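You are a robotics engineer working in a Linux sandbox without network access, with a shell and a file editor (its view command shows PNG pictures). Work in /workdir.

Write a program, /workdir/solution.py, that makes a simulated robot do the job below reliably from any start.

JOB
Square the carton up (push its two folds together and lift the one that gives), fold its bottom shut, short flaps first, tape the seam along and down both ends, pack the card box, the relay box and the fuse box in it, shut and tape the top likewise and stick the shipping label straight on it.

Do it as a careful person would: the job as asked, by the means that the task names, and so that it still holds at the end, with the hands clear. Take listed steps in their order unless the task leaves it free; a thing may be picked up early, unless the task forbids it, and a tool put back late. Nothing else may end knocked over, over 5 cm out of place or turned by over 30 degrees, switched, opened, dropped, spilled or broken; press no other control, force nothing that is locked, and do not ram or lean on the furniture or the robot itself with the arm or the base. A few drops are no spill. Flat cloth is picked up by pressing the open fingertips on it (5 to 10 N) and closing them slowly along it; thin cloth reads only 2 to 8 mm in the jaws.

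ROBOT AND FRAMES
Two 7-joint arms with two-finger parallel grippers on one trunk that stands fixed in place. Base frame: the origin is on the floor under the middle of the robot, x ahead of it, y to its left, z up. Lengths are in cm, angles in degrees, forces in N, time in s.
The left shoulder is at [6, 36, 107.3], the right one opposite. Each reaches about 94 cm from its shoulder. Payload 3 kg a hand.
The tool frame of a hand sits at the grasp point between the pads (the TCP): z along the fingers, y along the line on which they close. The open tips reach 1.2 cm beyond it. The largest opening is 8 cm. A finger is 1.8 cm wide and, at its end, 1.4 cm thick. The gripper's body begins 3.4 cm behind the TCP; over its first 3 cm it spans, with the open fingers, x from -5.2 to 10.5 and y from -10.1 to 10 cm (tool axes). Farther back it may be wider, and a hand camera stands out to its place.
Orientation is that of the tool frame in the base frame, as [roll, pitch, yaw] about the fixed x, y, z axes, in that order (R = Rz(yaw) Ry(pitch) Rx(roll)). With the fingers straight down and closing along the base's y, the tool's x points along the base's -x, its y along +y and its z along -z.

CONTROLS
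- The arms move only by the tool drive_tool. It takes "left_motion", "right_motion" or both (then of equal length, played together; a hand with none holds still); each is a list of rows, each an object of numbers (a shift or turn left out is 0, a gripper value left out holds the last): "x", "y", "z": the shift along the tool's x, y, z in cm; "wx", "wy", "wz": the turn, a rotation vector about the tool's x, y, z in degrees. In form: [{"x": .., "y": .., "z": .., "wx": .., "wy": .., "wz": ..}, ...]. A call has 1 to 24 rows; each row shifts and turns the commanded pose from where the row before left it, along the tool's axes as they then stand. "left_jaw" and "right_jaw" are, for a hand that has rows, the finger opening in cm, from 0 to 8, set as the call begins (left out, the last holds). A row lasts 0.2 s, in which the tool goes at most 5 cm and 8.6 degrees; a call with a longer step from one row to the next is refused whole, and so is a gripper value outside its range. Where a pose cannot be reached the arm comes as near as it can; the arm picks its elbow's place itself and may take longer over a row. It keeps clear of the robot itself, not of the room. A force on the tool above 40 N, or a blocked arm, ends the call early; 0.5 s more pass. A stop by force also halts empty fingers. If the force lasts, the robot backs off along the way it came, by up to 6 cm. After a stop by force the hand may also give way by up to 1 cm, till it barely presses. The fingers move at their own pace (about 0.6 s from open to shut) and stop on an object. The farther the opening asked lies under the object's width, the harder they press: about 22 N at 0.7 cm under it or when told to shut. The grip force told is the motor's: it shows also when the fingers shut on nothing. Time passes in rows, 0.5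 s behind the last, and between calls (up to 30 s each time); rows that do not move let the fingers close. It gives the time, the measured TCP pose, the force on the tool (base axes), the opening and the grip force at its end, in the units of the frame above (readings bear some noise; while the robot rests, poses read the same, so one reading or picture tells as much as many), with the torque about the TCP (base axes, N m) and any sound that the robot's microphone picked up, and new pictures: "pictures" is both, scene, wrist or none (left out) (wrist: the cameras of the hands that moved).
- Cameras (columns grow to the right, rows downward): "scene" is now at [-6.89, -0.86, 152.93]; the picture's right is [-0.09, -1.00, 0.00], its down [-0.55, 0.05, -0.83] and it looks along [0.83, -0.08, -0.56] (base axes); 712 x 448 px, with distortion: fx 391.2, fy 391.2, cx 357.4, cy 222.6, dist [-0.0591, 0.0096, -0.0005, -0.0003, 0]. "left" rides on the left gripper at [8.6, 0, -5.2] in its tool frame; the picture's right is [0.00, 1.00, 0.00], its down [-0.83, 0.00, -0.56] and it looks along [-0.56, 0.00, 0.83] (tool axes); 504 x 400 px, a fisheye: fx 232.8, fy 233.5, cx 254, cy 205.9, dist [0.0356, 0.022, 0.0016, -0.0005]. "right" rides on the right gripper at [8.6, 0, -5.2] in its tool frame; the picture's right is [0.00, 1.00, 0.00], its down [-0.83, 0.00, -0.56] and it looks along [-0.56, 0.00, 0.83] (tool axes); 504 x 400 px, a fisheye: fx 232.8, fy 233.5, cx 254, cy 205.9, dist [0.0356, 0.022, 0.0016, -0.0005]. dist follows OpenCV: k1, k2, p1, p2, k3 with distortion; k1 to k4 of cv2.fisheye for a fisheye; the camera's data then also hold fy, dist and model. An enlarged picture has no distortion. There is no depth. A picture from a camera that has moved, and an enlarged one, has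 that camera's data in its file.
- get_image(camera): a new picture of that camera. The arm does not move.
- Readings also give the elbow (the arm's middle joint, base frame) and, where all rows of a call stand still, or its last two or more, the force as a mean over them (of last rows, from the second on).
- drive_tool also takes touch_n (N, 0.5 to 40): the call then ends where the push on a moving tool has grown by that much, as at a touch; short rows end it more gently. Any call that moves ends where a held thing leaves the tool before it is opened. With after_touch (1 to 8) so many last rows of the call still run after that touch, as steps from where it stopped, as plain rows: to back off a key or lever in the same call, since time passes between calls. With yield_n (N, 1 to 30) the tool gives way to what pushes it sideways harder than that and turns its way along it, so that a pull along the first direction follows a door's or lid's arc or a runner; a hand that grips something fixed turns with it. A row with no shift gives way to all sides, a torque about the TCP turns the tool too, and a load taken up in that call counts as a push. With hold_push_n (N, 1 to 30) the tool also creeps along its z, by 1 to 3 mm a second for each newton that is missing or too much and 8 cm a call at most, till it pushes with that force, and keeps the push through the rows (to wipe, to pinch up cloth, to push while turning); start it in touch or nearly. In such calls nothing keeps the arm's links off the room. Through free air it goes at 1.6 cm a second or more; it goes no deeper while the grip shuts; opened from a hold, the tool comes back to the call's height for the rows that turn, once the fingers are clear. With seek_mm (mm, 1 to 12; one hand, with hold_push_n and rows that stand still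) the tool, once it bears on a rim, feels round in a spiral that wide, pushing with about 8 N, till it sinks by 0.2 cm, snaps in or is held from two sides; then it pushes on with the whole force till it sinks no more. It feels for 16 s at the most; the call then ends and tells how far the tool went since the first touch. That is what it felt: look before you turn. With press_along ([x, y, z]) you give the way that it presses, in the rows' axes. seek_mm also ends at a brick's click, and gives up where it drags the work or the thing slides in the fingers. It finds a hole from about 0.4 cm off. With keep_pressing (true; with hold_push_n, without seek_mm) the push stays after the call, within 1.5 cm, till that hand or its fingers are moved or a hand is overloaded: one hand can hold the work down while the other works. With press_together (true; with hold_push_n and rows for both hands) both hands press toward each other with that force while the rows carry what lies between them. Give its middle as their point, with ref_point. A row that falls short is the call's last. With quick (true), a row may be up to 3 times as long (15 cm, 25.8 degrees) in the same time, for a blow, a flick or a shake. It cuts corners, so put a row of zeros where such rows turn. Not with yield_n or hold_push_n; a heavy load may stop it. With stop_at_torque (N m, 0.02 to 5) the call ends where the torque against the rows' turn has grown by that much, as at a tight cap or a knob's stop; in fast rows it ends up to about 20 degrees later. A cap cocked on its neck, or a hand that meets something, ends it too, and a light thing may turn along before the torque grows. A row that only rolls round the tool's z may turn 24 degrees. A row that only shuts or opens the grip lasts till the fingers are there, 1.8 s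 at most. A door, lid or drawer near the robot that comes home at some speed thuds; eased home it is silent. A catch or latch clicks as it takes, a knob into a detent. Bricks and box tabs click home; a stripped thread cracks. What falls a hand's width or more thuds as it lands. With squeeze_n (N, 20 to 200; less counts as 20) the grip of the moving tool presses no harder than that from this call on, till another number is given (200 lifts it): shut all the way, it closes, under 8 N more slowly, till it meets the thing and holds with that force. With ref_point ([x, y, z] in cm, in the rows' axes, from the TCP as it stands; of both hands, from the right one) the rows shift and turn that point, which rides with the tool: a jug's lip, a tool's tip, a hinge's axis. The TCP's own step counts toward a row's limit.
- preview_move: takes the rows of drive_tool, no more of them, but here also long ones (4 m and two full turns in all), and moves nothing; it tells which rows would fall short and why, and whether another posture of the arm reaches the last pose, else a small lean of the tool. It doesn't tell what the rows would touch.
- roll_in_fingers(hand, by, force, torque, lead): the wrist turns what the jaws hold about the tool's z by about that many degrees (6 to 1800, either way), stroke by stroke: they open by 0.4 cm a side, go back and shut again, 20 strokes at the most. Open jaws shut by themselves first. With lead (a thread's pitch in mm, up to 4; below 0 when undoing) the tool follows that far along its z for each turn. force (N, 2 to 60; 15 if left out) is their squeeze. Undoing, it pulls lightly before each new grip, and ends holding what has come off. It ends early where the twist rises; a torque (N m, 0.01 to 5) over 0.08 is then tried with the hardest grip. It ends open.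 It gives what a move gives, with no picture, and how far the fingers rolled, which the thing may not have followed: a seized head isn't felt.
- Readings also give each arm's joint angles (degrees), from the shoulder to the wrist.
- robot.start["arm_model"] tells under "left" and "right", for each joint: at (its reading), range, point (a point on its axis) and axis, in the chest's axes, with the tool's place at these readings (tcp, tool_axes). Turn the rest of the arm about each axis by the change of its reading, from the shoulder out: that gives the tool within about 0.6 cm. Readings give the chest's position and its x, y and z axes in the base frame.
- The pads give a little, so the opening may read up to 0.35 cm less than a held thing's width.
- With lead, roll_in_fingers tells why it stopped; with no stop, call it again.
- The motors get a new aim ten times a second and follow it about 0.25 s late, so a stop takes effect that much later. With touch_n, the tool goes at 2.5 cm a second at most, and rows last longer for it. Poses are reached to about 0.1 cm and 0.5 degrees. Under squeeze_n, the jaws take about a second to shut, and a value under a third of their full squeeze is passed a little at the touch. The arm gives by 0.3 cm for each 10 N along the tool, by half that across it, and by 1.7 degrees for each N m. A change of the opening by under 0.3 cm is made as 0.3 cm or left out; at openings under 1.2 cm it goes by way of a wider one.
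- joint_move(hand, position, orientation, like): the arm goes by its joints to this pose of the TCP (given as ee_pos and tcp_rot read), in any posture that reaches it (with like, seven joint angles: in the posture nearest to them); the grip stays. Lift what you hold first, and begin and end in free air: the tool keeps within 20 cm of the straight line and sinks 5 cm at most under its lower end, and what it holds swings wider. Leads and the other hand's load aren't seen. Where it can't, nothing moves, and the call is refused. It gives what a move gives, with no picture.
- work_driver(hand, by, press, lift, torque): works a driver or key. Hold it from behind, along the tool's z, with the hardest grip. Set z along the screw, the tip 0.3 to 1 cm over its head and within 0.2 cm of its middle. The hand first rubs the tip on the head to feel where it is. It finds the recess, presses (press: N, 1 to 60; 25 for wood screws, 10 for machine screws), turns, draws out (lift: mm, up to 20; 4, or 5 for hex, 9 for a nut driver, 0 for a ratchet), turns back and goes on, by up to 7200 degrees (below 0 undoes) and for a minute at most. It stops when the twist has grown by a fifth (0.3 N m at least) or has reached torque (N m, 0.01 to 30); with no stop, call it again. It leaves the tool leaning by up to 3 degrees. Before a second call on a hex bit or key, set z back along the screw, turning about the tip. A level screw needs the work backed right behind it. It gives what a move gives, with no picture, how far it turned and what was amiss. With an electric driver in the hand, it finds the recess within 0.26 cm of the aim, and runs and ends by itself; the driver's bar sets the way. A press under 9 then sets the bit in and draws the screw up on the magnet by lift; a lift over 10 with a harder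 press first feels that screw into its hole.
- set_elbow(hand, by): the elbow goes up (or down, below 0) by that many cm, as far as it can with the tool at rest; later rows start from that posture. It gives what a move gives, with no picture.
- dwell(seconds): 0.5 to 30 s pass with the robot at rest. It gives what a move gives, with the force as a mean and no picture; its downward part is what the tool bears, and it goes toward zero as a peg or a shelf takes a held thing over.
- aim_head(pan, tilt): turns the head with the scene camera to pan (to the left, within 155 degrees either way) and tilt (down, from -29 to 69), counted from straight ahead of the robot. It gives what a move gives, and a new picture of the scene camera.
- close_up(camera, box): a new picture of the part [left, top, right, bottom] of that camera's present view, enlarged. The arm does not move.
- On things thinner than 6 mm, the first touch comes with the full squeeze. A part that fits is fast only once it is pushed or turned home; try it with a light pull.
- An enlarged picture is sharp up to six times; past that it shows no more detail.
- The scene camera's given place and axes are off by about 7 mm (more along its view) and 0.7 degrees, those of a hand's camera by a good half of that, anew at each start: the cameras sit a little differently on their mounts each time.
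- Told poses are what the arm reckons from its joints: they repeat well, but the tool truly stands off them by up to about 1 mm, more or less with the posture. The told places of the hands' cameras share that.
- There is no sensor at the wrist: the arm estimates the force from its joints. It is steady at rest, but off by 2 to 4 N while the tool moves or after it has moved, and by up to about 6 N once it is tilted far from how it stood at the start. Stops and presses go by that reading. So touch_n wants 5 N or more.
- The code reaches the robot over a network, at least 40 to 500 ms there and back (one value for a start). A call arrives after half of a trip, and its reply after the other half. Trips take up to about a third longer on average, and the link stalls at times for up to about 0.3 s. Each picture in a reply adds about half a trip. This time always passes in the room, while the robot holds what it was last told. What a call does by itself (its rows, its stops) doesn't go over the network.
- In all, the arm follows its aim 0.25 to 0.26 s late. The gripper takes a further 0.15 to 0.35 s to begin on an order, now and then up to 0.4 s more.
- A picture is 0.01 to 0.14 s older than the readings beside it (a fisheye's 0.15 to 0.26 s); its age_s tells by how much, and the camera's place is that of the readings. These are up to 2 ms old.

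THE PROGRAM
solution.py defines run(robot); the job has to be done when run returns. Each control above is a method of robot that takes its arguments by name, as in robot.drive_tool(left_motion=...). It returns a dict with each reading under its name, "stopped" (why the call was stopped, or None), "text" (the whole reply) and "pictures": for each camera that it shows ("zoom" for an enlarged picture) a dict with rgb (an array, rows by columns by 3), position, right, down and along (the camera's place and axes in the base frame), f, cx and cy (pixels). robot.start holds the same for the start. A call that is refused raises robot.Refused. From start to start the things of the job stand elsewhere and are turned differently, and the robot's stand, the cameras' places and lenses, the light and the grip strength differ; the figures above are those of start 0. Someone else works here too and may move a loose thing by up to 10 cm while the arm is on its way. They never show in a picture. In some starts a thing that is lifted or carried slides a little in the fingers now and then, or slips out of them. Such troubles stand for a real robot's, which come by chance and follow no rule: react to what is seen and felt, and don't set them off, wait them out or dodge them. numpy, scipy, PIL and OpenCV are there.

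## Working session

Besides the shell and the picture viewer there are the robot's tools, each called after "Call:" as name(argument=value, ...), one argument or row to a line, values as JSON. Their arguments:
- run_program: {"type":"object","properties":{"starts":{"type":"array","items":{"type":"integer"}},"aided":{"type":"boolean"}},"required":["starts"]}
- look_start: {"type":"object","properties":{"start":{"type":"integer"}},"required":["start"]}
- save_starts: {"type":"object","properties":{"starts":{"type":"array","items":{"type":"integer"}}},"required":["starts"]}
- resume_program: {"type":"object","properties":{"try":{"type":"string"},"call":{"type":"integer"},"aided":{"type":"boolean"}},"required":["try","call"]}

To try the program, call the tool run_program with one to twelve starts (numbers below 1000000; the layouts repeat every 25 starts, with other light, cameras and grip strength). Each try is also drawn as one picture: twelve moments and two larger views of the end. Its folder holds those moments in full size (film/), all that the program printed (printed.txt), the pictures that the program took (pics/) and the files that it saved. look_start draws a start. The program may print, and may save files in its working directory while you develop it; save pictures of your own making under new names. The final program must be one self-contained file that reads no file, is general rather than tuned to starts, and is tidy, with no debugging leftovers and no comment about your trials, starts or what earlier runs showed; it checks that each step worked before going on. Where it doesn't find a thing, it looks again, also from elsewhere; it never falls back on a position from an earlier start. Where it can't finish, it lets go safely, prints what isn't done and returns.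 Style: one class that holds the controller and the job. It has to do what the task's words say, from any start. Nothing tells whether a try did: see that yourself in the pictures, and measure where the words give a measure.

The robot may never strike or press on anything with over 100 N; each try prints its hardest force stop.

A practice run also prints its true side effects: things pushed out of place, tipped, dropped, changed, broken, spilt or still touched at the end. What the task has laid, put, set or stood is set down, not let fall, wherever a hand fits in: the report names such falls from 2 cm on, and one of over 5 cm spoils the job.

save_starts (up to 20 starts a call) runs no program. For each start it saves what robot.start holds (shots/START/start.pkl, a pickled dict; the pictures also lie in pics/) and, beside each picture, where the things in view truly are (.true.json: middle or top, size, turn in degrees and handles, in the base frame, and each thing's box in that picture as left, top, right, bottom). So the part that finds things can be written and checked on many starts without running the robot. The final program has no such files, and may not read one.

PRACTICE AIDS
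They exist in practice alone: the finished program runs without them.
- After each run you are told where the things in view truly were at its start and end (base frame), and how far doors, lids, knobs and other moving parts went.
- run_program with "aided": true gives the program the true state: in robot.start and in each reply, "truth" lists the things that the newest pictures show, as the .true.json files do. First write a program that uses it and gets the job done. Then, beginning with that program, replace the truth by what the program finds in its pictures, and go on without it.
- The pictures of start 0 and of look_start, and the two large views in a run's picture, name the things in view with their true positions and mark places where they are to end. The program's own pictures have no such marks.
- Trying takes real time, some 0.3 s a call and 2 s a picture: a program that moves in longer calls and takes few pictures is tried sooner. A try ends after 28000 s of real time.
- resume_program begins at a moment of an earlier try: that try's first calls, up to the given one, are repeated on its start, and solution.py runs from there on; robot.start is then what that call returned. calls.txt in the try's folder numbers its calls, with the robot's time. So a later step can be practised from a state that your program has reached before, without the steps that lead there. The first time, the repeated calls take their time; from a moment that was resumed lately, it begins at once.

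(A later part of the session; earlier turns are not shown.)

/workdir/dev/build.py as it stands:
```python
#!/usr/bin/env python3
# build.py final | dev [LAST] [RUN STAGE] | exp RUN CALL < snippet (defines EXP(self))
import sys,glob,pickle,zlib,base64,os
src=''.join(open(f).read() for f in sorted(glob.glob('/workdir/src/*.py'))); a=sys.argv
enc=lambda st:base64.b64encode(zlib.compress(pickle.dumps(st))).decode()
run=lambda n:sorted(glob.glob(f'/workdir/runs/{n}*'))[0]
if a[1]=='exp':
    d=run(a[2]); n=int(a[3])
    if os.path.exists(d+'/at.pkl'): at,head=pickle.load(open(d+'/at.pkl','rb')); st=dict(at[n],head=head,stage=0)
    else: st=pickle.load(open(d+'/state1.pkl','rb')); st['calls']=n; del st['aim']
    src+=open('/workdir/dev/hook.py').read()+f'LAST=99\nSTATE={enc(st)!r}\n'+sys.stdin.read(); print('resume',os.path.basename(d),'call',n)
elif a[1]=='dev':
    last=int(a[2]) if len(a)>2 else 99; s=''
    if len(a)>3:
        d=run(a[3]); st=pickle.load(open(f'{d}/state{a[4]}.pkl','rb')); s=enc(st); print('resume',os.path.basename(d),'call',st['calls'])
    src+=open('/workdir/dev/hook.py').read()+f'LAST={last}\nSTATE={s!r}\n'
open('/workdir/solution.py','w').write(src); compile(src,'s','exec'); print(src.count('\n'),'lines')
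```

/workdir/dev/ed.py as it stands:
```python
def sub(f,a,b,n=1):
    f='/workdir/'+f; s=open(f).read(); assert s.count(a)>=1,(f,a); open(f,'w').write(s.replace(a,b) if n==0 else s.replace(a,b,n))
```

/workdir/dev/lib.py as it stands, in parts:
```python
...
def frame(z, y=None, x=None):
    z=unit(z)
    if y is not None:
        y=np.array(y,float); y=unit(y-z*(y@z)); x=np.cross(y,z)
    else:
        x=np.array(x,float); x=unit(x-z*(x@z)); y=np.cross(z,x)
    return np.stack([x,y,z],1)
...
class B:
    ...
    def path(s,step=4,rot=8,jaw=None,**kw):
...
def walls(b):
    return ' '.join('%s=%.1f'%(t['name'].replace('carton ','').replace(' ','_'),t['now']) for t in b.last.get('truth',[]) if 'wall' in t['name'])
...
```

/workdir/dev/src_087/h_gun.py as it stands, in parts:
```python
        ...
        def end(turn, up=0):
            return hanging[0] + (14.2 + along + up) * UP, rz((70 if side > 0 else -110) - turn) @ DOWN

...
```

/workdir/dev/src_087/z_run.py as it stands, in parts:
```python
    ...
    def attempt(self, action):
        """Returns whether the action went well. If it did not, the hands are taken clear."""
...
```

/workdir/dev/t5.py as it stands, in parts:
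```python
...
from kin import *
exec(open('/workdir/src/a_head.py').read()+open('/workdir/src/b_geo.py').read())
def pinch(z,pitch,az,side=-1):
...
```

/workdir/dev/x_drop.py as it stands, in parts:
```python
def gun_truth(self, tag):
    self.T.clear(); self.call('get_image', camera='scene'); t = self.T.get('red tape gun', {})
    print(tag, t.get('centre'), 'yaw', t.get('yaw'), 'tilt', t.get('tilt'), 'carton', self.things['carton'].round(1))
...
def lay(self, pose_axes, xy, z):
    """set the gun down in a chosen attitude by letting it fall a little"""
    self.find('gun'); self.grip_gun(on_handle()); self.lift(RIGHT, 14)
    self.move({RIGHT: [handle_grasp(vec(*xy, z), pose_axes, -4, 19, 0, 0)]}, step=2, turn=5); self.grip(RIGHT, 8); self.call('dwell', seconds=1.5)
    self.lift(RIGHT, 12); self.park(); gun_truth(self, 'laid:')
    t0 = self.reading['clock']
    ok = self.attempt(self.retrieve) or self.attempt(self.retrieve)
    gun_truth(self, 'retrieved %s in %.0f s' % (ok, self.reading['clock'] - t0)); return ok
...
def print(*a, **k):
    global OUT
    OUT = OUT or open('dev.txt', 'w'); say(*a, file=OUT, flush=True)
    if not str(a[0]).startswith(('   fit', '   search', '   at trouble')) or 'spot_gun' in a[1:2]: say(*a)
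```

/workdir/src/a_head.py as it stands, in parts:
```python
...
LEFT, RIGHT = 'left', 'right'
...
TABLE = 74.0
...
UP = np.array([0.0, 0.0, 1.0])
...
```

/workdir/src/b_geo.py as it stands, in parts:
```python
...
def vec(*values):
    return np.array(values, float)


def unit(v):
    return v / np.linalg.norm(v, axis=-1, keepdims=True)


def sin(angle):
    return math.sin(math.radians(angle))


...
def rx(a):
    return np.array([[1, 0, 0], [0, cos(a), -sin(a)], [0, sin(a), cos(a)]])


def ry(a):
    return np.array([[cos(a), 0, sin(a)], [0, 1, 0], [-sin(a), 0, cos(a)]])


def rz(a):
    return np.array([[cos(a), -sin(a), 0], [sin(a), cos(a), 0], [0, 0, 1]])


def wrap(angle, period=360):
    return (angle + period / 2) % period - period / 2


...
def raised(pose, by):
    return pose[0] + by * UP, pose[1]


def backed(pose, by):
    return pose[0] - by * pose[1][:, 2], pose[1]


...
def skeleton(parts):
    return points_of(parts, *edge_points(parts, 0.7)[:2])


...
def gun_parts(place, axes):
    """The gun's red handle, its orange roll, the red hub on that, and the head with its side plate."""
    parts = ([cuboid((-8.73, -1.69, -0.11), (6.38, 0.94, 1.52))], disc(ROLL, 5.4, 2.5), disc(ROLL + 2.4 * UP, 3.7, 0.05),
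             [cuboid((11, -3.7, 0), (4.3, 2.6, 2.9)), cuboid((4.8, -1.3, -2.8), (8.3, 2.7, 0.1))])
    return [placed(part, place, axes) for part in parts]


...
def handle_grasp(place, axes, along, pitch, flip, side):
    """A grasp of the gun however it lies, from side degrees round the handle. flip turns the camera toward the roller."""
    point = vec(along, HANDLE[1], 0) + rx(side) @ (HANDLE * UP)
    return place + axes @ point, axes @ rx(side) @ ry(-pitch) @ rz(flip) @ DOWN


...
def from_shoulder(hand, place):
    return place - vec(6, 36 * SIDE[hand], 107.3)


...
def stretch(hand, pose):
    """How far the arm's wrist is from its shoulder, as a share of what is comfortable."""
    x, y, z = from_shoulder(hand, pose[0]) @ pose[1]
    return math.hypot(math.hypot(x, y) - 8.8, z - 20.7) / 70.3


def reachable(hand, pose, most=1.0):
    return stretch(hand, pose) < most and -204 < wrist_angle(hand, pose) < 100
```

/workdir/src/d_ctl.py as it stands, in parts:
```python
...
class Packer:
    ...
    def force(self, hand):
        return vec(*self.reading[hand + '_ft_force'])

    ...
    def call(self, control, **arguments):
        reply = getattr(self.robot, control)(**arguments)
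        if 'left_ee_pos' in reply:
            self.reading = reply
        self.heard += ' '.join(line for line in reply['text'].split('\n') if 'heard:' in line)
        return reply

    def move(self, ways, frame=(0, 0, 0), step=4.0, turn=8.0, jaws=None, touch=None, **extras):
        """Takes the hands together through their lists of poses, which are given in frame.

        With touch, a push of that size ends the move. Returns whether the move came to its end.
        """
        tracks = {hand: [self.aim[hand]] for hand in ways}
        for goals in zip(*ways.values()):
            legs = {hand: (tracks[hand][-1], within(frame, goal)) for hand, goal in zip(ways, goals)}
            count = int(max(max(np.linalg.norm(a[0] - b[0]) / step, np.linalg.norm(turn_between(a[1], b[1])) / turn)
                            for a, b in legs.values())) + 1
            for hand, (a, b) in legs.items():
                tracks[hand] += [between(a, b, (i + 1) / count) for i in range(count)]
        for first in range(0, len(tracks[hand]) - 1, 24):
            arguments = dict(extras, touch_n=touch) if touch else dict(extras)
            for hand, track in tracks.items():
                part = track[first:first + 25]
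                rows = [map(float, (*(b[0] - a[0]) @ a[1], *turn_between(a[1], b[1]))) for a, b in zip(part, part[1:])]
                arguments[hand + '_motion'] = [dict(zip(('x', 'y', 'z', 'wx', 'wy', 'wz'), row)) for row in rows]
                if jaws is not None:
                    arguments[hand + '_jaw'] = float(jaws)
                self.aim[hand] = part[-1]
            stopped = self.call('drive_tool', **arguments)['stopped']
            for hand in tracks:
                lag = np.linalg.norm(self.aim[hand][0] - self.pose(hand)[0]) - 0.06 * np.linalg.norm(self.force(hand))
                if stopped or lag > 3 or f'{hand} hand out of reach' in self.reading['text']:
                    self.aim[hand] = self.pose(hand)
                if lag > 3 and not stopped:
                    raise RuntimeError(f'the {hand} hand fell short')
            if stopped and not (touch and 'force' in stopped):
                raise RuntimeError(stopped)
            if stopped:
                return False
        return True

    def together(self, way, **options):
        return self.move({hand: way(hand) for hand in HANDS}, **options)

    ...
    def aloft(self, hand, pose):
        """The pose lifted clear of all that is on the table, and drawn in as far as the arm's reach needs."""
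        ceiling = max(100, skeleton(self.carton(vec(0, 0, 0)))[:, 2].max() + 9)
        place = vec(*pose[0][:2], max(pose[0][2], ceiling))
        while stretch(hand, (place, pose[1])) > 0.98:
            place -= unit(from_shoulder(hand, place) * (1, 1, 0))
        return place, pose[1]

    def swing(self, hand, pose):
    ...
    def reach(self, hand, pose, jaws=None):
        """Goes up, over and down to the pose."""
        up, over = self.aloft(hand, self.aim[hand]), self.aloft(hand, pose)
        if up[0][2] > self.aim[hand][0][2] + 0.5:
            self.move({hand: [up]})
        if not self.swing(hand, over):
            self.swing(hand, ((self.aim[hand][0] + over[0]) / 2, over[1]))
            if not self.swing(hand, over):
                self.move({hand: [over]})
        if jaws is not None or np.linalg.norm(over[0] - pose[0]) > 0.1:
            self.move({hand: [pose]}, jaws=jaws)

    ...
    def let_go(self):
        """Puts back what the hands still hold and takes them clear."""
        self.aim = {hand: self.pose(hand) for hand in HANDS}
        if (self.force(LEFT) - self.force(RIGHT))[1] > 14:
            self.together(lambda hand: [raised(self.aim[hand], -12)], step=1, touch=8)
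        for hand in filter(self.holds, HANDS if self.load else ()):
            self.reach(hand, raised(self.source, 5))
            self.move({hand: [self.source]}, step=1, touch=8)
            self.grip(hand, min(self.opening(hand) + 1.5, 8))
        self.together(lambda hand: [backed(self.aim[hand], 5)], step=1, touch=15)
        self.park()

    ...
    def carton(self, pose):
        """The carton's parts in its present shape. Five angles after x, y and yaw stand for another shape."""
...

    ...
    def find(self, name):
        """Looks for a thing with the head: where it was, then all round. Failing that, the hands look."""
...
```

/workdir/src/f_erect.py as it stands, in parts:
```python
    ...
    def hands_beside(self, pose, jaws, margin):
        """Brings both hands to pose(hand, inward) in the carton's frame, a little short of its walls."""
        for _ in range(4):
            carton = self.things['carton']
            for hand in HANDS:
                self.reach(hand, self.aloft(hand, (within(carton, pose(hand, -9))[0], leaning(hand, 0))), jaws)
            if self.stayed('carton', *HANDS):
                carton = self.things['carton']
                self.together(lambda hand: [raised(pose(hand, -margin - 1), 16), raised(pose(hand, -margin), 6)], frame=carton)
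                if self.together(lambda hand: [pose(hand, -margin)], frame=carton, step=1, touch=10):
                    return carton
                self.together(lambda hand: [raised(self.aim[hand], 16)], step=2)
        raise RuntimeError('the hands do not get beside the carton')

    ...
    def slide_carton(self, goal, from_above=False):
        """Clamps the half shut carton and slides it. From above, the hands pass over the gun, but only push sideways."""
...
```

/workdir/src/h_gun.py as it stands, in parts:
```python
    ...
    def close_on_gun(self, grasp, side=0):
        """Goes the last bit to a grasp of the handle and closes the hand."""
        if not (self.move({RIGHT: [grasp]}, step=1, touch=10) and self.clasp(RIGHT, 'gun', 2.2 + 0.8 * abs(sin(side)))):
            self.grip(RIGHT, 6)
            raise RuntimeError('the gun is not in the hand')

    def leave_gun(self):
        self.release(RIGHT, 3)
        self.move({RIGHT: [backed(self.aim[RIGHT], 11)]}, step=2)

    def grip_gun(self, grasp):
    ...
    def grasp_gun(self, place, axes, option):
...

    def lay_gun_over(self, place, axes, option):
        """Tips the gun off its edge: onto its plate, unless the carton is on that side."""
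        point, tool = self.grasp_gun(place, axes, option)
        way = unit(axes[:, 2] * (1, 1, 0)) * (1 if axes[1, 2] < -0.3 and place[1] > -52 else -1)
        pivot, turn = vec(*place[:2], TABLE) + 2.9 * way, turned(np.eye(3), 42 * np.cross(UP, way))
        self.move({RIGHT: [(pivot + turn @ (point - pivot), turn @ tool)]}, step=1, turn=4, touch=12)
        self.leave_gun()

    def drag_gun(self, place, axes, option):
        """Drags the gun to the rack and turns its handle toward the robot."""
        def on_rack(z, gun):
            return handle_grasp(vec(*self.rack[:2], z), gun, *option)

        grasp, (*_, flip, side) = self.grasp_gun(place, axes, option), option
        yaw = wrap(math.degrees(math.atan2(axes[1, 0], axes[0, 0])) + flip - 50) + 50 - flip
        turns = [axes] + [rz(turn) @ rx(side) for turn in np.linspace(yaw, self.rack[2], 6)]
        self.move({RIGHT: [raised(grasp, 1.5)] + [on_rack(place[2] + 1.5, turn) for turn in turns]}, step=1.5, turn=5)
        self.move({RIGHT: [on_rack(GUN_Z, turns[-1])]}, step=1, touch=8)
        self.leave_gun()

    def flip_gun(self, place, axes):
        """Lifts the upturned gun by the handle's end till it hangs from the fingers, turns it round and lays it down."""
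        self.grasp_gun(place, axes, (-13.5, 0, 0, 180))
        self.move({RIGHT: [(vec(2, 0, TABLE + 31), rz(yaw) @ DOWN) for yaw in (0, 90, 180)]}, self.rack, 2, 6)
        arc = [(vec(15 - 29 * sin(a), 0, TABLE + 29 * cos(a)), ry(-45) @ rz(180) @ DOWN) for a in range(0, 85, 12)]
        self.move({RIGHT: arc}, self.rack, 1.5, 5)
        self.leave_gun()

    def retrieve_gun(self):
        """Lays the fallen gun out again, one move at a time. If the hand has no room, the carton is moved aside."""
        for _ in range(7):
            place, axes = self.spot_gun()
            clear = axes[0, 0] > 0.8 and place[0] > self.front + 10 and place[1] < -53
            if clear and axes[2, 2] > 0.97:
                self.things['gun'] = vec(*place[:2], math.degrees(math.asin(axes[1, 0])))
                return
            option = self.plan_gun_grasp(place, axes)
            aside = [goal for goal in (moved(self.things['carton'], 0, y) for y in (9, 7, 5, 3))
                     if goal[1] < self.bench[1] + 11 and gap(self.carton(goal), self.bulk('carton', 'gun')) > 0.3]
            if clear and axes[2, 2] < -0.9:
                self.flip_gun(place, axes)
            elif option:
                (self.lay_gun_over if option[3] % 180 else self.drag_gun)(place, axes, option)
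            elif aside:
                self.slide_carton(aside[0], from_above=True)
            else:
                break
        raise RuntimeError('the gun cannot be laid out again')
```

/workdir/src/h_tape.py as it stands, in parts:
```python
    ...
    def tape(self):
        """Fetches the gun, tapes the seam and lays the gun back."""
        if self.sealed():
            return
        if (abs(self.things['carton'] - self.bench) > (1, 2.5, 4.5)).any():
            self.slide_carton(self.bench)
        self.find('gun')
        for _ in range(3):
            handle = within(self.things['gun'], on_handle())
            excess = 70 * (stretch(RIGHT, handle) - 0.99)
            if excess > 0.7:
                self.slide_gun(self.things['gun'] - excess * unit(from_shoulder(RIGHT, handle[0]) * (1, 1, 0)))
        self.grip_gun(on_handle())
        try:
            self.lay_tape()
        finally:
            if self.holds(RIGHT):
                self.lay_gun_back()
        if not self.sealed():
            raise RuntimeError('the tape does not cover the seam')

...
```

```bash
cd /workdir && cat dev/ed.py && ls runs | tail -20 && python3 - <<'E'
import sys; sys.path.insert(0,'dev')
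from ed import sub
sub('src/b_geo.py','''def reachable(hand, pose, most=1.0):''','''def drawn_in(hand, pose):
    """The pose, moved toward the shoulder as far as the arm's reach needs."""
    while stretch(hand, pose) > 0.98 and from_shoulder(hand, pose[0])[0] > 20:
        pose = pose[0] - unit(from_shoulder(hand, pose[0]) * (1, 1, 0)), pose[1]
    return pose


def reachable(hand, pose, most=1.0):''')
sub('src/d_ctl.py','''        """The pose lifted clear of all that is on the table, and drawn in as far as the arm's reach needs."""
        ceiling = max(100, skeleton(self.carton(vec(0, 0, 0)))[:, 2].max() + 9)
        place = vec(*pose[0][:2], max(pose[0][2], ceiling))
        while stretch(hand, (place, pose[1])) > 0.98:
            place -= unit(from_shoulder(hand, place) * (1, 1, 0))
        return place, pose[1]
''','''        """The pose, lifted clear of all that is on the table."""
        ceiling = max(100, skeleton(self.carton(vec(0, 0, 0)))[:, 2].max() + 9)
        return drawn_in(hand, raised(pose, max(ceiling - pose[0][2], 0)))
''')
sub('src/d_ctl.py','''jaws=None, touch=None, **extras):
        """Takes the hands together through their lists of poses, which are given in frame.

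        With touch, a push of that size ends the move. Returns whether the move came to its end.
''','''jaws=None, touch=None, loose=False, **extras):
        """Takes the hands together through their lists of poses, which are given in frame.

        With touch, a push of that size ends the move. A loose move may fall short. Returns whether it came to its end.
''')
sub('src/d_ctl.py','''            stopped = self.call('drive_tool', **arguments)['stopped']
            for hand in tracks:
                lag = np.linalg.norm(self.aim[hand][0] - self.pose(hand)[0]) - 0.06 * np.linalg.norm(self.force(hand))
                if stopped or lag > 3 or f'{hand} hand out of reach' in self.reading['text']:
                    self.aim[hand] = self.pose(hand)
                if lag > 3 and not stopped:
                    raise RuntimeError(f'the {hand} hand fell short')
            if stopped and not (touch and 'force' in stopped):
                raise RuntimeError(stopped)
            if stopped:
                return False
''','''            stopped = self.call('drive_tool', **arguments)['stopped']
            short = any(np.linalg.norm(self.aim[hand][0] - self.pose(hand)[0]) > 3 + 0.06 * np.linalg.norm(self.force(hand))
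                        for hand in tracks)
            for hand in tracks:
                if stopped or short or f'{hand} hand out of reach' in self.reading['text']:
                    self.aim[hand] = self.pose(hand)
            if stopped or short:
                if (touch and 'force' in stopped) if stopped else loose:
                    return False
                raise RuntimeError(stopped or 'a hand fell short')
''')
sub('src/d_ctl.py','''        up, over = self.aloft(hand, self.aim[hand]), self.aloft(hand, pose)
        if up[0][2] > self.aim[hand][0][2] + 0.5:
            self.move({hand: [up]})
''','''        for _ in range(3):
            up = self.aloft(hand, self.aim[hand])
            if up[0][2] > self.aim[hand][0][2] + 0.5:
                self.move({hand: [up]}, loose=True)
        over = self.aloft(hand, pose)
''')
sub('src/d_ctl.py','''        self.together(lambda hand: [backed(self.aim[hand], 5)], step=1, touch=15)
''','''        self.together(lambda hand: [backed(self.aim[hand], 5)], step=1, touch=15, loose=True)
''')
sub('src/h_gun.py','''        self.move({RIGHT: [backed(self.aim[RIGHT], 11)]}, step=2)
''','''        self.move({RIGHT: [backed(self.aim[RIGHT], 11)]}, step=2, loose=True)
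''')
s=open('src/h_gun.py').read()
a=s.index('    def lay_gun_over'); b=s.index('    def flip_gun')
s=s[:a]+'''    def drag_gun(self, place, axes, option):
        """Drags the gun to the rack, handle toward the robot. If it is on its edge, it is then tipped toward its plate."""
        def on_rack(gun, up):
            z = TABLE - skeleton(np.vstack(gun_parts(0 * UP, gun)))[:, 2].min()
            return handle_grasp(vec(*self.rack[:2], z + up), gun, *option)

        grasp, (*_, flip, side) = self.grasp_gun(place, axes, option), option
        yaw = wrap(math.degrees(math.atan2(axes[1, 0], axes[0, 0])) + flip - 50) + 50 - flip
        resting = ry(-math.degrees(math.asin(axes[2, 0])) * abs(sin(side))) @ rx(-side)
        turns = [axes] + [rz(turn) @ resting for turn in np.linspace(yaw, self.rack[2], 6)]
        turns += [rz(self.rack[2]) @ rx(tip * sin(side)) @ resting for tip in (20, 40)]
        self.move({RIGHT: [raised(grasp, 1.5)] + [on_rack(turn, 1.5) for turn in turns]}, step=1.5, turn=5)
        self.move({RIGHT: [on_rack(turns[-1], 0)]}, step=0.7, touch=10)
        self.leave_gun()

'''+s[b:]
s=s.replace("                (self.lay_gun_over if option[3] % 180 else self.drag_gun)(place, axes, option)\n","                self.drag_gun(place, axes, option)\n")
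s=s.replace("2.2 + 0.8 * abs(sin(side))","2.2 + abs(sin(side))")
open('src/h_gun.py','w').write(s)
E
(cat dev/x_drop.py; cat <<'E'
def EXP(self):
    self.rack = vec(self.front + 14, -60, -15); self.load = 'gun'; t0 = self.reading['clock']
    ok = self.attempt(self.retrieve) or self.attempt(self.retrieve)
    gun_truth(self, 'retrieved %s in %.0f s' % (ok, self.reading['clock'] - t0))
    self.find('carton')
    if (abs(self.things['carton'] - self.bench) > (1, 2.5, 4.5)).any():
        self.slide_carton(self.bench); print('carton back', self.things['carton'], self.bench)
    lay(self, rx(150), (72, -62), 90)
E
) | python3 dev/build.py exp 090_start24 250
```

```text
def sub(f,a,b,n=1):
    f='/workdir/'+f; s=open(f).read(); assert s.count(a)>=1,(f,a); open(f,'w').write(s.replace(a,b) if n==0 else s.replace(a,b,n))
083_start9
084_start5
085_start5
086_start9
087_start5
088_start1
088_start13
088_start14
088_start15
088_start16
088_start18
088_start20
088_start21
088_start22
088_start23
088_start24
088_start8
089_start24
090_start24
091_start24
resume 090_start24 call 250
1783 lines
```

Call:
resume_program(
  try="090_start24",
  call=250,
  aided=true,
)

```text
start 24: the program ran to its end; ended at 486 s after 48 calls; force stops 0; side effects: none; picture: runs/092_start24/film.png
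truly, at the start (base frame, cm): card box middle [70.6, 7.2, 75.8], turned 88.0 degrees; carton inside top [70.7, -14.7, 82.8], turned -105.0 degrees; relay box middle [73.9, 23.4, 75.4], turned -90.0 degrees; fuse box middle [61.6, 9.1, 75.6], turned 106.0 degrees; shipping label middle [88.4, 10.6, 81.5], turned -101.0 degrees; carton back bottom flap middle [61.7, -29.9, 75.2], turned to 0.0 degrees (shut 90.0, open 0.0); carton right bottom flap middle [61.2, -33.4, 74.5], turned to -0.0 degrees (shut 90.0, open 0.0); carton back wall middle [70.8, -32.3, 75.2], turned to 178.0 degrees (shut 90.0, open 0.0); carton front bottom flap middle [66.0, -13.5, 74.2], turned to 0.0 degrees (shut 90.0, open 0.0); carton left bottom flap middle [67.3, -10.2, 74.9], turned to 0.0 degrees (shut 90.0, open 0.0); carton left wall middle [76.0, -12.5, 74.9], turned to 2.0 degrees (shut 90.0, open 0.0); carton back top flap middle [79.8, -34.7, 75.2], turned to 0.0 degrees (shut 90.0, open 0.0); carton front top flap middle [84.1, -18.2, 74.2], turned to 0.0 degrees (shut 90.0, open 0.0); carton left top flap middle [84.7, -14.7, 74.9], turned to 0.0 degrees (shut 90.0, open 0.0)
truly, at the end (base frame, cm): carton middle [68.6, -2.8, 87.6], turned 174.0 degrees; card box middle [62.4, 24.1, 75.8], turned 0.0 degrees; carton inside top [67.6, -11.4, 92.1], turned 174.0 degrees; relay box middle [73.9, 23.4, 75.4], turned -90.0 degrees; fuse box middle [71.4, 10.5, 75.6], turned 90.0 degrees; shipping label middle [88.4, 10.6, 81.5], turned -101.0 degrees; carton front bottom flap middle [68.2, -5.8, 95.8], turned to 44.8 degrees (shut 90.0, open 0.0); carton back bottom flap middle [66.9, -17.0, 95.7], turned to 45.7 degrees (shut 90.0, open 0.0); carton back wall middle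 [66.5, -20.0, 87.6], turned to 90.7 degrees (shut 90.0, open 0.0); carton right bottom flap middle [59.7, -10.6, 92.5], turned to 87.5 degrees (shut 90.0, open 0.0); carton left bottom flap middle [75.4, -12.2, 92.5], turned to 87.5 degrees (shut 90.0, open 0.0); carton right wall middle [55.4, -10.1, 87.6], turned to 89.3 degrees (shut 90.0, open 0.0); carton left wall middle [79.7, -12.7, 87.6], turned to 89.3 degrees (shut 90.0, open 0.0); carton back top flap middle [66.5, -20.0, 78.3], turned to 0.3 degrees (shut 90.0, open 0.0); carton front top flap middle [68.5, -2.9, 78.3], turned to 1.9 degrees (shut 90.0, open 0.0); carton right top flap middle [55.4, -10.1, 78.7], turned to -0.0 degrees (shut 90.0, open 0.0)
truly, parts that move: carton back bottom flap turns from 90 (shut) to 0 (open) degrees: 0 at the start, 0 to 45.7 on the way, 45.7 at the end; carton right bottom flap turns from 90 (shut) to 0 (open) degrees: -0 at the start, -0 to 87.5 on the way, 87.5 at the end; carton back wall turns from 90 (shut) to 0 (open) degrees: 178 at the start, 90.7 to 178 on the way, 90.7 at the end; carton front bottom flap turns from 90 (shut) to 0 (open) degrees: 0 at the start, 0 to 44.8 on the way, 44.8 at the end; carton left bottom flap turns from 90 (shut) to 0 (open) degrees: 0 at the start, 0 to 87.5 on the way, 87.5 at the end; carton left wall turns from 90 (shut) to 0 (open) degrees: 2 at the start, 2 to 89.3 on the way, 89.3 at the end; carton back top flap turns from 90 (shut) to 0 (open) degrees: 0 at the start, 0 to 0.3 on the way, 0.3 at the end; carton front top flap turns from 90 (shut) to 0 (open) degrees: 0 at the start, 0 to 1.9 on the way, 1.9 at the end
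   fit spot_gun s+r+r+r [-0.5  0.4  0.5  1.2  1.2  0.2] 0.76 
  spot [ 79.8 -57.9  82.7] [-90.  48. -13.] option (-8, 45, 0, 90)
   fit spot_gun s+r+r+r [ 0.3  0.2 -0.   4.3  0.4 -1.2] 0.89 
  spot [ 66.3 -63.4  76.9] [-1. -1.  9.] option (-8, 0, 0, 0)
retrieved True in 58 s [66.3, -63.4, 76.9] yaw 9.0 tilt 0 carton [ 67.4 -11.5  -6.4]
  #297 hands_beside:1097<slide_carton:1125 ['left hand out of reach, approached as far as the arm can: row 5 (row 5: the arm is stretched; short by 0.2 cm and 4.0 degrees)']
FAILED exp RuntimeError('a hand fell short') [('slide_carton', 1125), ('hands_beside', 1097), ('together', 629), ('move', 625)]
bw=91 bb=46 lb=88 rb=88 fb=45 lw=89 rw=89 bt=0 ft=2 lt=0 rt=-0
end at stage 5
```

```bash
cd /workdir && cat dev/log.sh; dev/log.sh 092_start24 286 299 260
```

```text
#!/bin/bash
# log.sh RUN from to
d=$(ls -d /workdir/runs/$1* | head -1); awk -v a=$2 -v b=$3 '/^[0-9]/{n=$1} n>=a&&n<=b' $d/log.txt | sed -e 's/  */ /g; s/\[ /[/g; s/ \]/]/g; s/\. / /g; s/\.\]/]/g; s/<[a-z_]*:[0-9]*<[a-z_]*:[0-9]* / /' | cut -c1-${4:-200}
287 j swing:657 r [42 -60 110] F[0 1 -0] M[0.09, -0.02, 0.01] w6.40 q[-34 -21 0 137 0 64 -34]
289 j swing:657 l [69.6 7.4 107.9] F[-1 -0 -2] M[-0.15, -0.05, 0.02] w6.97 q[23 27 1 80 0 73 -66]
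290 d reach:679 l [69.6 7.6 107.9] F[-1 -2 0] M[0.17, -0.08, -0.03] w6.97 q[23 27 1 80 0 73 -66]
291 j swing:657 r [65.2 -30.5 107.9] F[-2 -0 -2] M[0.05, -0.31, -0.03] w6.40 q[4 8 1 108 0 65 -84]
292 d reach:679 r [65.2 -30.5 107.9] F[-2 -0 -2] M[0.03, -0.3, -0.03] w7.00 q[4 8 1 108 0 65 -84]
297 d hands_beside:1097<slide_carton:1125<EXP:1782 l [69.3 6.3 107.4] F[2 0 0] M[-0.11, 0.11, -0.12] w6.97 q[20 55 2 32 11 113 -38] | r [65.4 -29.1 107.4] F[-1 -1 1] M[0.0, -0.14, 0.06] w7.00 q[-86 18 94 128 -30 31 -93]
 > left hand out of reach, approached as far as the arm can: row 5 (row 5: the arm is stretched; short by 0.2 cm and 4.0 degrees)
```

View /workdir/runs/092_start24/film.png

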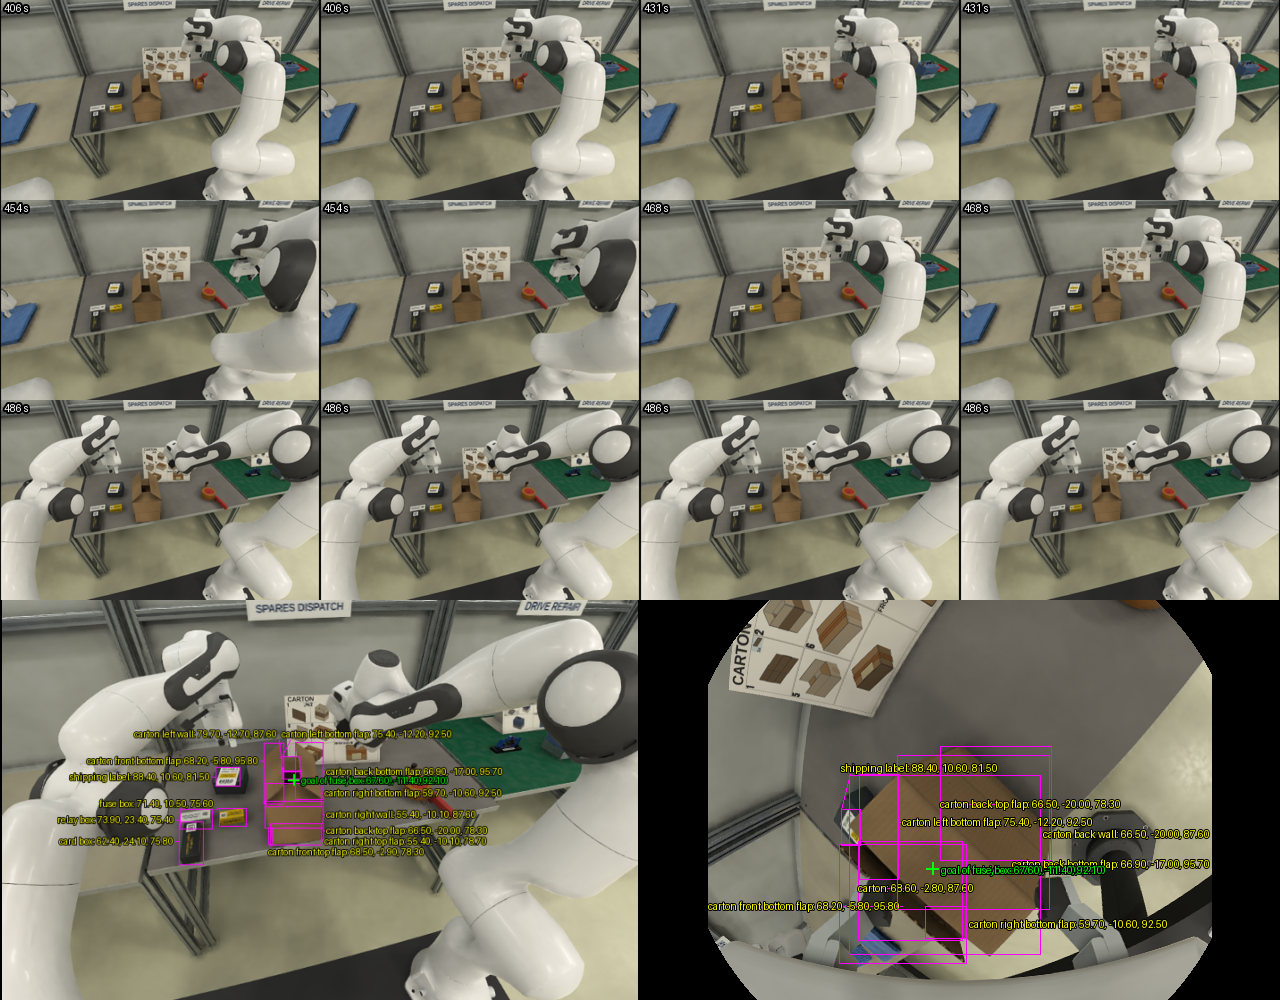

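```bash
cd /workdir; for d in runs/088* runs/083*; do echo $d $(grep -c . $d/dev.txt) ; grep -E "^Trouble|left the|slid #" $d/dev.txt | cut -c1-150 | head -6; done
```

```text
runs/088_start1 144
Trouble: the right hand fell short
Trouble: the right hand fell short
  #226 swing:650<reach:665 stopped (right hand): the held thing left the tool; the commanded pose is now the measured one
The hands are not clear: stopped (right hand): the held thing left the tool; the commanded pose is now the measured one
Trouble: the gun is not to be seen
   slid #371 relay box [-0.9 -0.7  3.3] ['traced1668', 'pack_boxes1424', 'pack1400']
runs/088_start13 174
  #233 lay_tape:1324<tape:1288 stopped in row 21 (right hand): the held thing left the tool; the commanded pose is now the measured one
Trouble: stopped in row 21 (right hand): the held thing left the tool; the commanded pose is now the measured one
Trouble: the gun is not to be seen
Trouble: the gun is not to be seen
Trouble: the gun is not to be seen
Trouble: the gun is not to be seen
runs/088_start14 187
Trouble: the right hand fell short
Trouble: the right hand fell short
Trouble: the right hand fell short
  #243 swing:650<reach:665 stopped (right hand): the held thing left the tool; the commanded pose is now the measured one
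The hands are not clear: stopped (right hand): the held thing left the tool; the commanded pose is now the measured one
Trouble: a flap is not as it should be
runs/088_start15 108
Trouble: a flap is not as it should be
   slid #356 relay box [-1.1 -0.6  3.2] ['traced1668', 'pack_boxes1424', 'pack1400']
   slid #356 fuse box [ 1.   0.7 -3.2] ['traced1668', 'pack_boxes1424', 'pack1400']
runs/088_start16 165
   slid #211 red tape gun [0.4 0.2 0.3] ['tape1288', 'lay_tape1328', 'roll1311']
   slid #218 red tape gun [-0.5 -0.2 -0.1] ['tape1288', 'lay_tape1335', 'press690']
Trouble: the right hand fell short
Trouble: the right hand fell short
Trouble: the right hand fell short
Trouble: the right hand fell short
runs/088_start18 177
  #200 lay_tape:1324<tape:1288 stopped in row 9 (right hand): the held thing left the tool; the commanded pose is now the measured one
Trouble: stopped in row 9 (right hand): the held thing left the tool; the commanded pose is now the measured one
  #221 retrieve_gun:1256<retrieve:1545 stopped in row 5 (right hand): the held thing left the tool; the commanded pose is now the measured one
Trouble: stopped in row 5 (right hand): the held thing left the tool; the commanded pose is now the measured one
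   slid #241 red tape gun [1.6 0.  2.5] ['attempt1553', 'retrieve1545', 'retrieve_gun1256']
   slid #242 red tape gun [-1.7 -0.  -1.9] ['attempt1553', 'retrieve1545', 'retrieve_gun1260']
runs/088_start20 182
  #189 lay_tape:1324<tape:1288 stopped in row 8 (right hand): the held thing left the tool; the commanded pose is now the measured one
Trouble: stopped in row 8 (right hand): the held thing left the tool; the commanded pose is now the measured one
Trouble: the right hand fell short
Trouble: the right hand fell short
Trouble: the right hand fell short
Trouble: the right hand fell short
runs/088_start21 164
  #37 carry:972<shift:990 stopped in row 4 (left hand): the held thing left the tool; the commanded pose is now the measured one
Trouble: stopped in row 4 (left hand): the held thing left the tool; the commanded pose is now the measured one
Trouble: the right hand fell short
Trouble: the right hand fell short
  #271 swing:650<reach:665 stopped (right hand): the held thing left the tool; the commanded pose is now the measured one
The hands are not clear: stopped (right hand): the held thing left the tool; the commanded pose is now the measured one
runs/088_start22 173
Trouble: the right hand fell short
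  #254 swing:650<reach:665 stopped (right hand): the held thing left the tool; the commanded pose is now the measured one
The hands are not clear: stopped (right hand): the held thing left the tool; the commanded pose is now the measured one
Trouble: the gun is not to be seen
Trouble: the gun is not to be seen
  #368 carry:972<shift:990 stopped in row 4 (left hand): the held thing left the tool; the commanded pose is now the measured one
runs/088_start23 171
Trouble: the right hand fell short
Trouble: the right hand fell short
Trouble: the right hand fell short
Trouble: the right hand fell short
  #268 swing:650<reach:665 stopped (right hand): the held thing left the tool; the commanded pose is now the measured one
The hands are not clear: stopped (right hand): the held thing left the tool; the commanded pose is now the measured one
runs/088_start24 118
  #320 pack:1398<pack_boxes:1424 stopped in row 4 (right hand): the held thing left the tool; the commanded pose is now the measured one
Trouble: stopped in row 4 (right hand): the held thing left the tool; the commanded pose is now the measured one
   slid #364 relay box [-1.  -0.8  3.3] ['traced1668', 'pack_boxes1424', 'pack1400']
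   slid #364 fuse box [ 1.   0.7 -3.3] ['traced1668', 'pack_boxes1424', 'pack1400']
runs/088_start8 142
Trouble: the right hand fell short
  #230 swing:650<reach:665 stopped (right hand): the held thing left the tool; the commanded pose is now the measured one
The hands are not clear: stopped (right hand): the held thing left the tool; the commanded pose is now the measured one
Trouble: the gun is not to be seen
Trouble: the gun is not to be seen
Trouble: the gun is not to be seen
runs/083_start10 100
runs/083_start11 104
   slid #359 relay box [-1.  -0.5  3.3] ['traced1485', 'pack_boxes1263', 'pack1240']
   slid #359 fuse box [ 1.1  0.7 -3.3] ['traced1485', 'pack_boxes1263', 'pack1240']
runs/083_start12 107
runs/083_start16 115
   slid #197 red tape gun [ 0.3 -0.   0.3] ['traced1485', 'tape1125', 'lay_tape1163']
   slid #202 red tape gun [ 0.2  0.4 -0.2] ['tape1125', 'lay_tape1167', 'roll1150']
   slid #206 red tape gun [-0.5 -0.4  0.1] ['tape1125', 'lay_tape1173', 'roll1150']
   slid #424 red tape gun [ 0.3 -0.1  0.4] ['traced1485', 'tape1125', 'lay_tape1163']
   slid #430 red tape gun [ 0.1  0.4 -0.1] ['tape1125', 'lay_tape1168', 'roll1150']
   slid #432 red tape gun [-0.3 -0.4  0.1] ['tape1125', 'lay_tape1174', 'press650']
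runs/083_start17 112
   slid #345 relay box [-0.9 -0.6  3.2] ['traced1485', 'pack_boxes1263', 'pack1240']
   slid #345 fuse box [ 0.9  0.6 -3.2] ['traced1485', 'pack_boxes1263', 'pack1240']
  #434 lay_gun_back:1141<tape:1128 stopped in row 12 (right hand): the held thing left the tool; the commanded pose is now the measured one
Trouble: stopped in row 12 (right hand): the held thing left the tool; the commanded pose is now the measured one
runs/083_start2 123
Trouble: the flat carton does not come to its place
  #319 lay_gun_back:1141<tape:1128 stopped in row 20 (right hand): the held thing left the tool; the commanded pose is now the measured one
Trouble: stopped in row 20 (right hand): the held thing left the tool; the commanded pose is now the measured one
   slid #458 relay box [-1.4 -0.1  1.5] ['pack1230', 'shift921', 'carry903']
runs/083_start3 108
  #317 pack:1238<pack_boxes:1263 stopped in row 5 (right hand): the held thing left the tool; the commanded pose is now the measured one
Trouble: stopped in row 5 (right hand): the held thing left the tool; the commanded pose is now the measured one
   slid #360 relay box [-1.  -0.6  3.3] ['traced1485', 'pack_boxes1263', 'pack1240']
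   slid #360 fuse box [ 1.1  0.7 -3.3] ['traced1485', 'pack_boxes1263', 'pack1240']
runs/083_start4 115
   slid #426 relay box [-1.  -0.6  3.2] ['traced1485', 'pack_boxes1263', 'pack1240']
   slid #426 fuse box [ 1.   0.6 -3.2] ['traced1485', 'pack_boxes1263', 'pack1240']
runs/083_start5 117
   slid #361 relay box [-0.9 -0.6  3.3] ['traced1485', 'pack_boxes1263', 'pack1240']
   slid #361 fuse box [ 0.9  0.6 -3.3] ['traced1485', 'pack_boxes1263', 'pack1240']
  #449 lay_gun_back:1141<tape:1128 stopped in row 8 (right hand): the held thing left the tool; the commanded pose is now the measured one
Trouble: stopped in row 8 (right hand): the held thing left the tool; the commanded pose is now the measured one
Trouble: the gun is not to be seen
Trouble: the gun is not to be seen
runs/083_start6 107
runs/083_start7 114
   slid #226 red tape gun [ 0.1  0.5 -0.1] ['tape1125', 'lay_tape1167', 'roll1150']
   slid #230 red tape gun [-0.5 -0.5 -0.1] ['tape1125', 'lay_tape1173', 'roll1150']
   slid #386 relay box [-1.3 -0.9  4.3] ['traced1485', 'pack_boxes1263', 'pack1239']
   slid #386 fuse box [ 1.3  0.8 -4.3] ['traced1485', 'pack_boxes1263', 'pack1239']
   slid #387 relay box [-0.9 -0.7  3.1] ['traced1485', 'pack_boxes1263', 'pack1240']
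   slid #387 fuse box [ 1.   0.6 -3.1] ['traced1485', 'pack_boxes1263', 'pack1240']
runs/083_start9 116
```

```bash
cd /workdir && python3 - <<'E'
import sys; sys.path.insert(0,'dev')
from ed import sub
sub('src/f_erect.py','''        """Brings both hands to pose(hand, inward) in the carton's frame, a little short of its walls."""
        for _ in range(4):''','''        """Brings both hands to pose(hand, inward) in the carton's frame, a little short of its walls."""
        def above(hand):
            place, axes = raised(pose(hand, -margin - 1), 16)
            half_way = [(place, ry(-90) @ axes)] if axes[2, 0] > 0.5 else []    # the way round that the wrist can go
            return half_way + [(place, axes), raised(pose(hand, -margin), 6)]

        for _ in range(4):''')
sub('src/f_erect.py','''                self.together(lambda hand: [raised(pose(hand, -margin - 1), 16), raised(pose(hand, -margin), 6)], frame=carton)
''','''                self.together(above, frame=carton)
''')
E
(cat dev/x_drop.py; cat <<'E'
def EXP(self):
    self.find('carton')
    self.slide_carton(self.bench + (2, 0, 3)); print('carton', self.things['carton'], self.bench + (2, 0, 3))
    self.slide_carton(self.bench); print('carton back', self.things['carton'], self.bench)
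    lay(self, rx(150), (72, -62), 90)
E
) | python3 dev/build.py exp 092_start24 287
```

```text
resume 092_start24 call 287
1785 lines
```

Call:
resume_program(
  try="092_start24",
  call=287,
  aided=true,
)

```text
start 24: the program ran to its end; ended at 563 s after 53 calls; force stops 0; side effects: sp gun is still touched; picture: runs/093_start24/film.png
truly, at the start (base frame, cm): card box middle [70.6, 7.2, 75.8], turned 88.0 degrees; carton inside top [70.7, -14.7, 82.8], turned -105.0 degrees; relay box middle [73.9, 23.4, 75.4], turned -90.0 degrees; fuse box middle [61.6, 9.1, 75.6], turned 106.0 degrees; shipping label middle [88.4, 10.6, 81.5], turned -101.0 degrees; carton back bottom flap middle [61.7, -29.9, 75.2], turned to 0.0 degrees (shut 90.0, open 0.0); carton right bottom flap middle [61.2, -33.4, 74.5], turned to -0.0 degrees (shut 90.0, open 0.0); carton back wall middle [70.8, -32.3, 75.2], turned to 178.0 degrees (shut 90.0, open 0.0); carton front bottom flap middle [66.0, -13.5, 74.2], turned to 0.0 degrees (shut 90.0, open 0.0); carton left bottom flap middle [67.3, -10.2, 74.9], turned to 0.0 degrees (shut 90.0, open 0.0); carton left wall middle [76.0, -12.5, 74.9], turned to 2.0 degrees (shut 90.0, open 0.0); carton back top flap middle [79.8, -34.7, 75.2], turned to 0.0 degrees (shut 90.0, open 0.0); carton front top flap middle [84.1, -18.2, 74.2], turned to 0.0 degrees (shut 90.0, open 0.0); carton left top flap middle [84.7, -14.7, 74.9], turned to 0.0 degrees (shut 90.0, open 0.0)
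truly, at the end (base frame, cm): carton middle [68.5, -11.4, 87.6], turned 174.0 degrees; card box middle [62.4, 24.1, 75.8], turned 0.0 degrees; carton inside top [67.6, -20.0, 92.1], turned 174.0 degrees; relay box middle [73.9, 23.4, 75.4], turned -90.0 degrees; fuse box middle [71.4, 10.5, 75.6], turned 90.0 degrees; shipping label middle [88.4, 10.6, 81.5], turned -101.0 degrees; red tape gun middle [70.8, -63.1, 92.0], turned 1.0 degrees; carton back wall middle [66.8, -28.7, 87.6], turned to 89.9 degrees (shut 90.0, open 0.0); carton back top flap middle [66.8, -28.6, 78.3], turned to 1.1 degrees (shut 90.0, open 0.0); carton back bottom flap middle [67.1, -25.6, 95.7], turned to 45.4 degrees (shut 90.0, open 0.0); carton left bottom flap middle [75.5, -20.9, 92.5], turned to 87.2 degrees (shut 90.0, open 0.0); carton left wall middle [79.8, -21.3, 87.6], turned to 90.1 degrees (shut 90.0, open 0.0); carton right bottom flap middle [59.8, -19.3, 92.5], turned to 87.5 degrees (shut 90.0, open 0.0); carton left top flap middle [79.8, -21.3, 78.7], turned to 0.0 degrees (shut 90.0, open 0.0)
truly, parts that move: carton back bottom flap turns from 90 (shut) to 0 (open) degrees: 0 at the start, 0 to 45.7 on the way, 45.4 at the end; carton right bottom flap turns from 90 (shut) to 0 (open) degrees: -0 at the start, -0 to 87.5 on the way, 87.5 at the end; carton back wall turns from 90 (shut) to 0 (open) degrees: 178 at the start, 89.6 to 178 on the way, 89.9 at the end; carton front bottom flap turns from 90 (shut) to 0 (open) degrees: 0 at the start, 0 to 44.8 on the way, 44.8 at the end; carton left bottom flap turns from 90 (shut) to 0 (open) degrees: 0 at the start, 0 to 87.5 on the way, 87.2 at the end; carton left wall turns from 90 (shut) to 0 (open) degrees: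 2 at the start, 2 to 90.4 on the way, 90.1 at the end; carton back top flap turns from 90 (shut) to 0 (open) degrees: 0 at the start, 0 to 3.3 on the way, 1.1 at the end; carton front top flap turns from 90 (shut) to 0 (open) degrees: 0 at the start, -0.9 to 1.9 on the way, 0.6 at the end
carton [ 69.64 -19.85  -3.43] [ 69.6  -20.    -3.27]
carton back [ 67.5  -20.02  -6.21] [ 67.6  -20.    -6.27]
  #339 lay:1771<EXP:1785 stopped in row 3 (right hand): the arm was blocked (hand on something outside); the commanded pose is now the 
FAILED exp RuntimeError('stopped in row 3 (right hand): the arm was blocked (hand on something outside); the commanded pose is now the measured one') [('<lambda>', 1708), ('EXP', 1785), ('lay', 1771), ('move', 625)]
bw=90 fb=45 lb=87 rb=88 bb=45 lw=90 rw=90 ft=1 rt=-0 lt=0 bt=1
end at stage 5
```

```bash
cd /workdir && dev/log.sh 093_start24 325 340 150; (cat dev/x_drop.py; cat <<'E'
def EXP(self):
    lay(self, rx(140), (72, -62), 98)
E
) | python3 dev/build.py exp 093_start24 330
```

```text
325 d slide_carton:1135<EXP:1784 l [69.5 -2.4 107.6] F[-0 -2 -0] M[-0.21, -0.04, -0.11] w6.97 q[-1 35 24 90 79 68 59] | r [65.7 -37.6 107.6] F[-3 2 0]
326 j swing:657 l [42 52 110] F[1 -0 -1] M[0.01, 0.0, -0.13] w6.97 q[-23 -28 -1 143 0 66 -24]
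327 j swing:657 r [42 -60 110] F[-2 1 0] M[-0.1, -0.14, 0.03] w7.00 q[-33 -21 -1 137 0 65 -33]
330 j swing:657 r [58.5 -66.2 107.9] F[-1 1 1] M[-0.17, -0.04, -0.05] w7.00 q[-42 3 10 118 17 46 -51]
331 d reach:679 r [58.5 -66.2 88.1] F[-1 -0 1] M[-0.02, -0.08, -0.05] w4.99 q[-45 22 15 125 21 20 -59]
334 d grip_gun:1204<lay:1770<EXP:1785 r [62.8 -65.5 81.1] F[-1 0 1] M[-0.06, -0.09, -0.15] w4.99 q[-40 35 13 117 18 15 -56]
335 d close_on_gun:1194 r [62.8 -65.5 77.1] F[-1 0 2] M[-0.04, -0.05, 0.02] w4.99 q[-41 41 14 115 18 11 -58]
336 d grip:635 r [62.8 -65.5 77.1] F[-3 -0 1] M[0.14, 0.19, 0.06] w2.21 q[-40 41 13 115 18 11 -57]
337 d lift:632<lay:1770<EXP:1785 r [62.7 -65.5 91] F[-1 1 -4] M[-0.22, 0.23, 0.04] w2.21 q[-39 23 11 118 16 25 -52]
338 d lay:1771<EXP:1785 r [66.8 -61.8 89.3] F[-2 3 -2] M[-0.05, 0.31, 0.07] w2.21 q[-62 80 34 65 62 108 -31]
339 d lay:1771<EXP:1785 r [67.1 -62.4 90.2] F[-3 3 -1] M[-0.07, 0.44, -0.1] w2.21 q[-63 80 35 64 64 109 -30]
 > the right wrist leant on something, up to 35 N
 > stopped in row 3 (right hand): the arm was blocked (hand on something outside); the commanded pose is now the measured one
resume 093_start24 call 330
1782 lines
```

```bash
cd /workdir && (cat dev/x_drop.py; cat <<'E'
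def EXP(self):
    lay(self, rx(140), (72, -62), 99)
E
) | python3 dev/build.py exp 093_start24 327
```

```text
resume 093_start24 call 327
1782 lines
```

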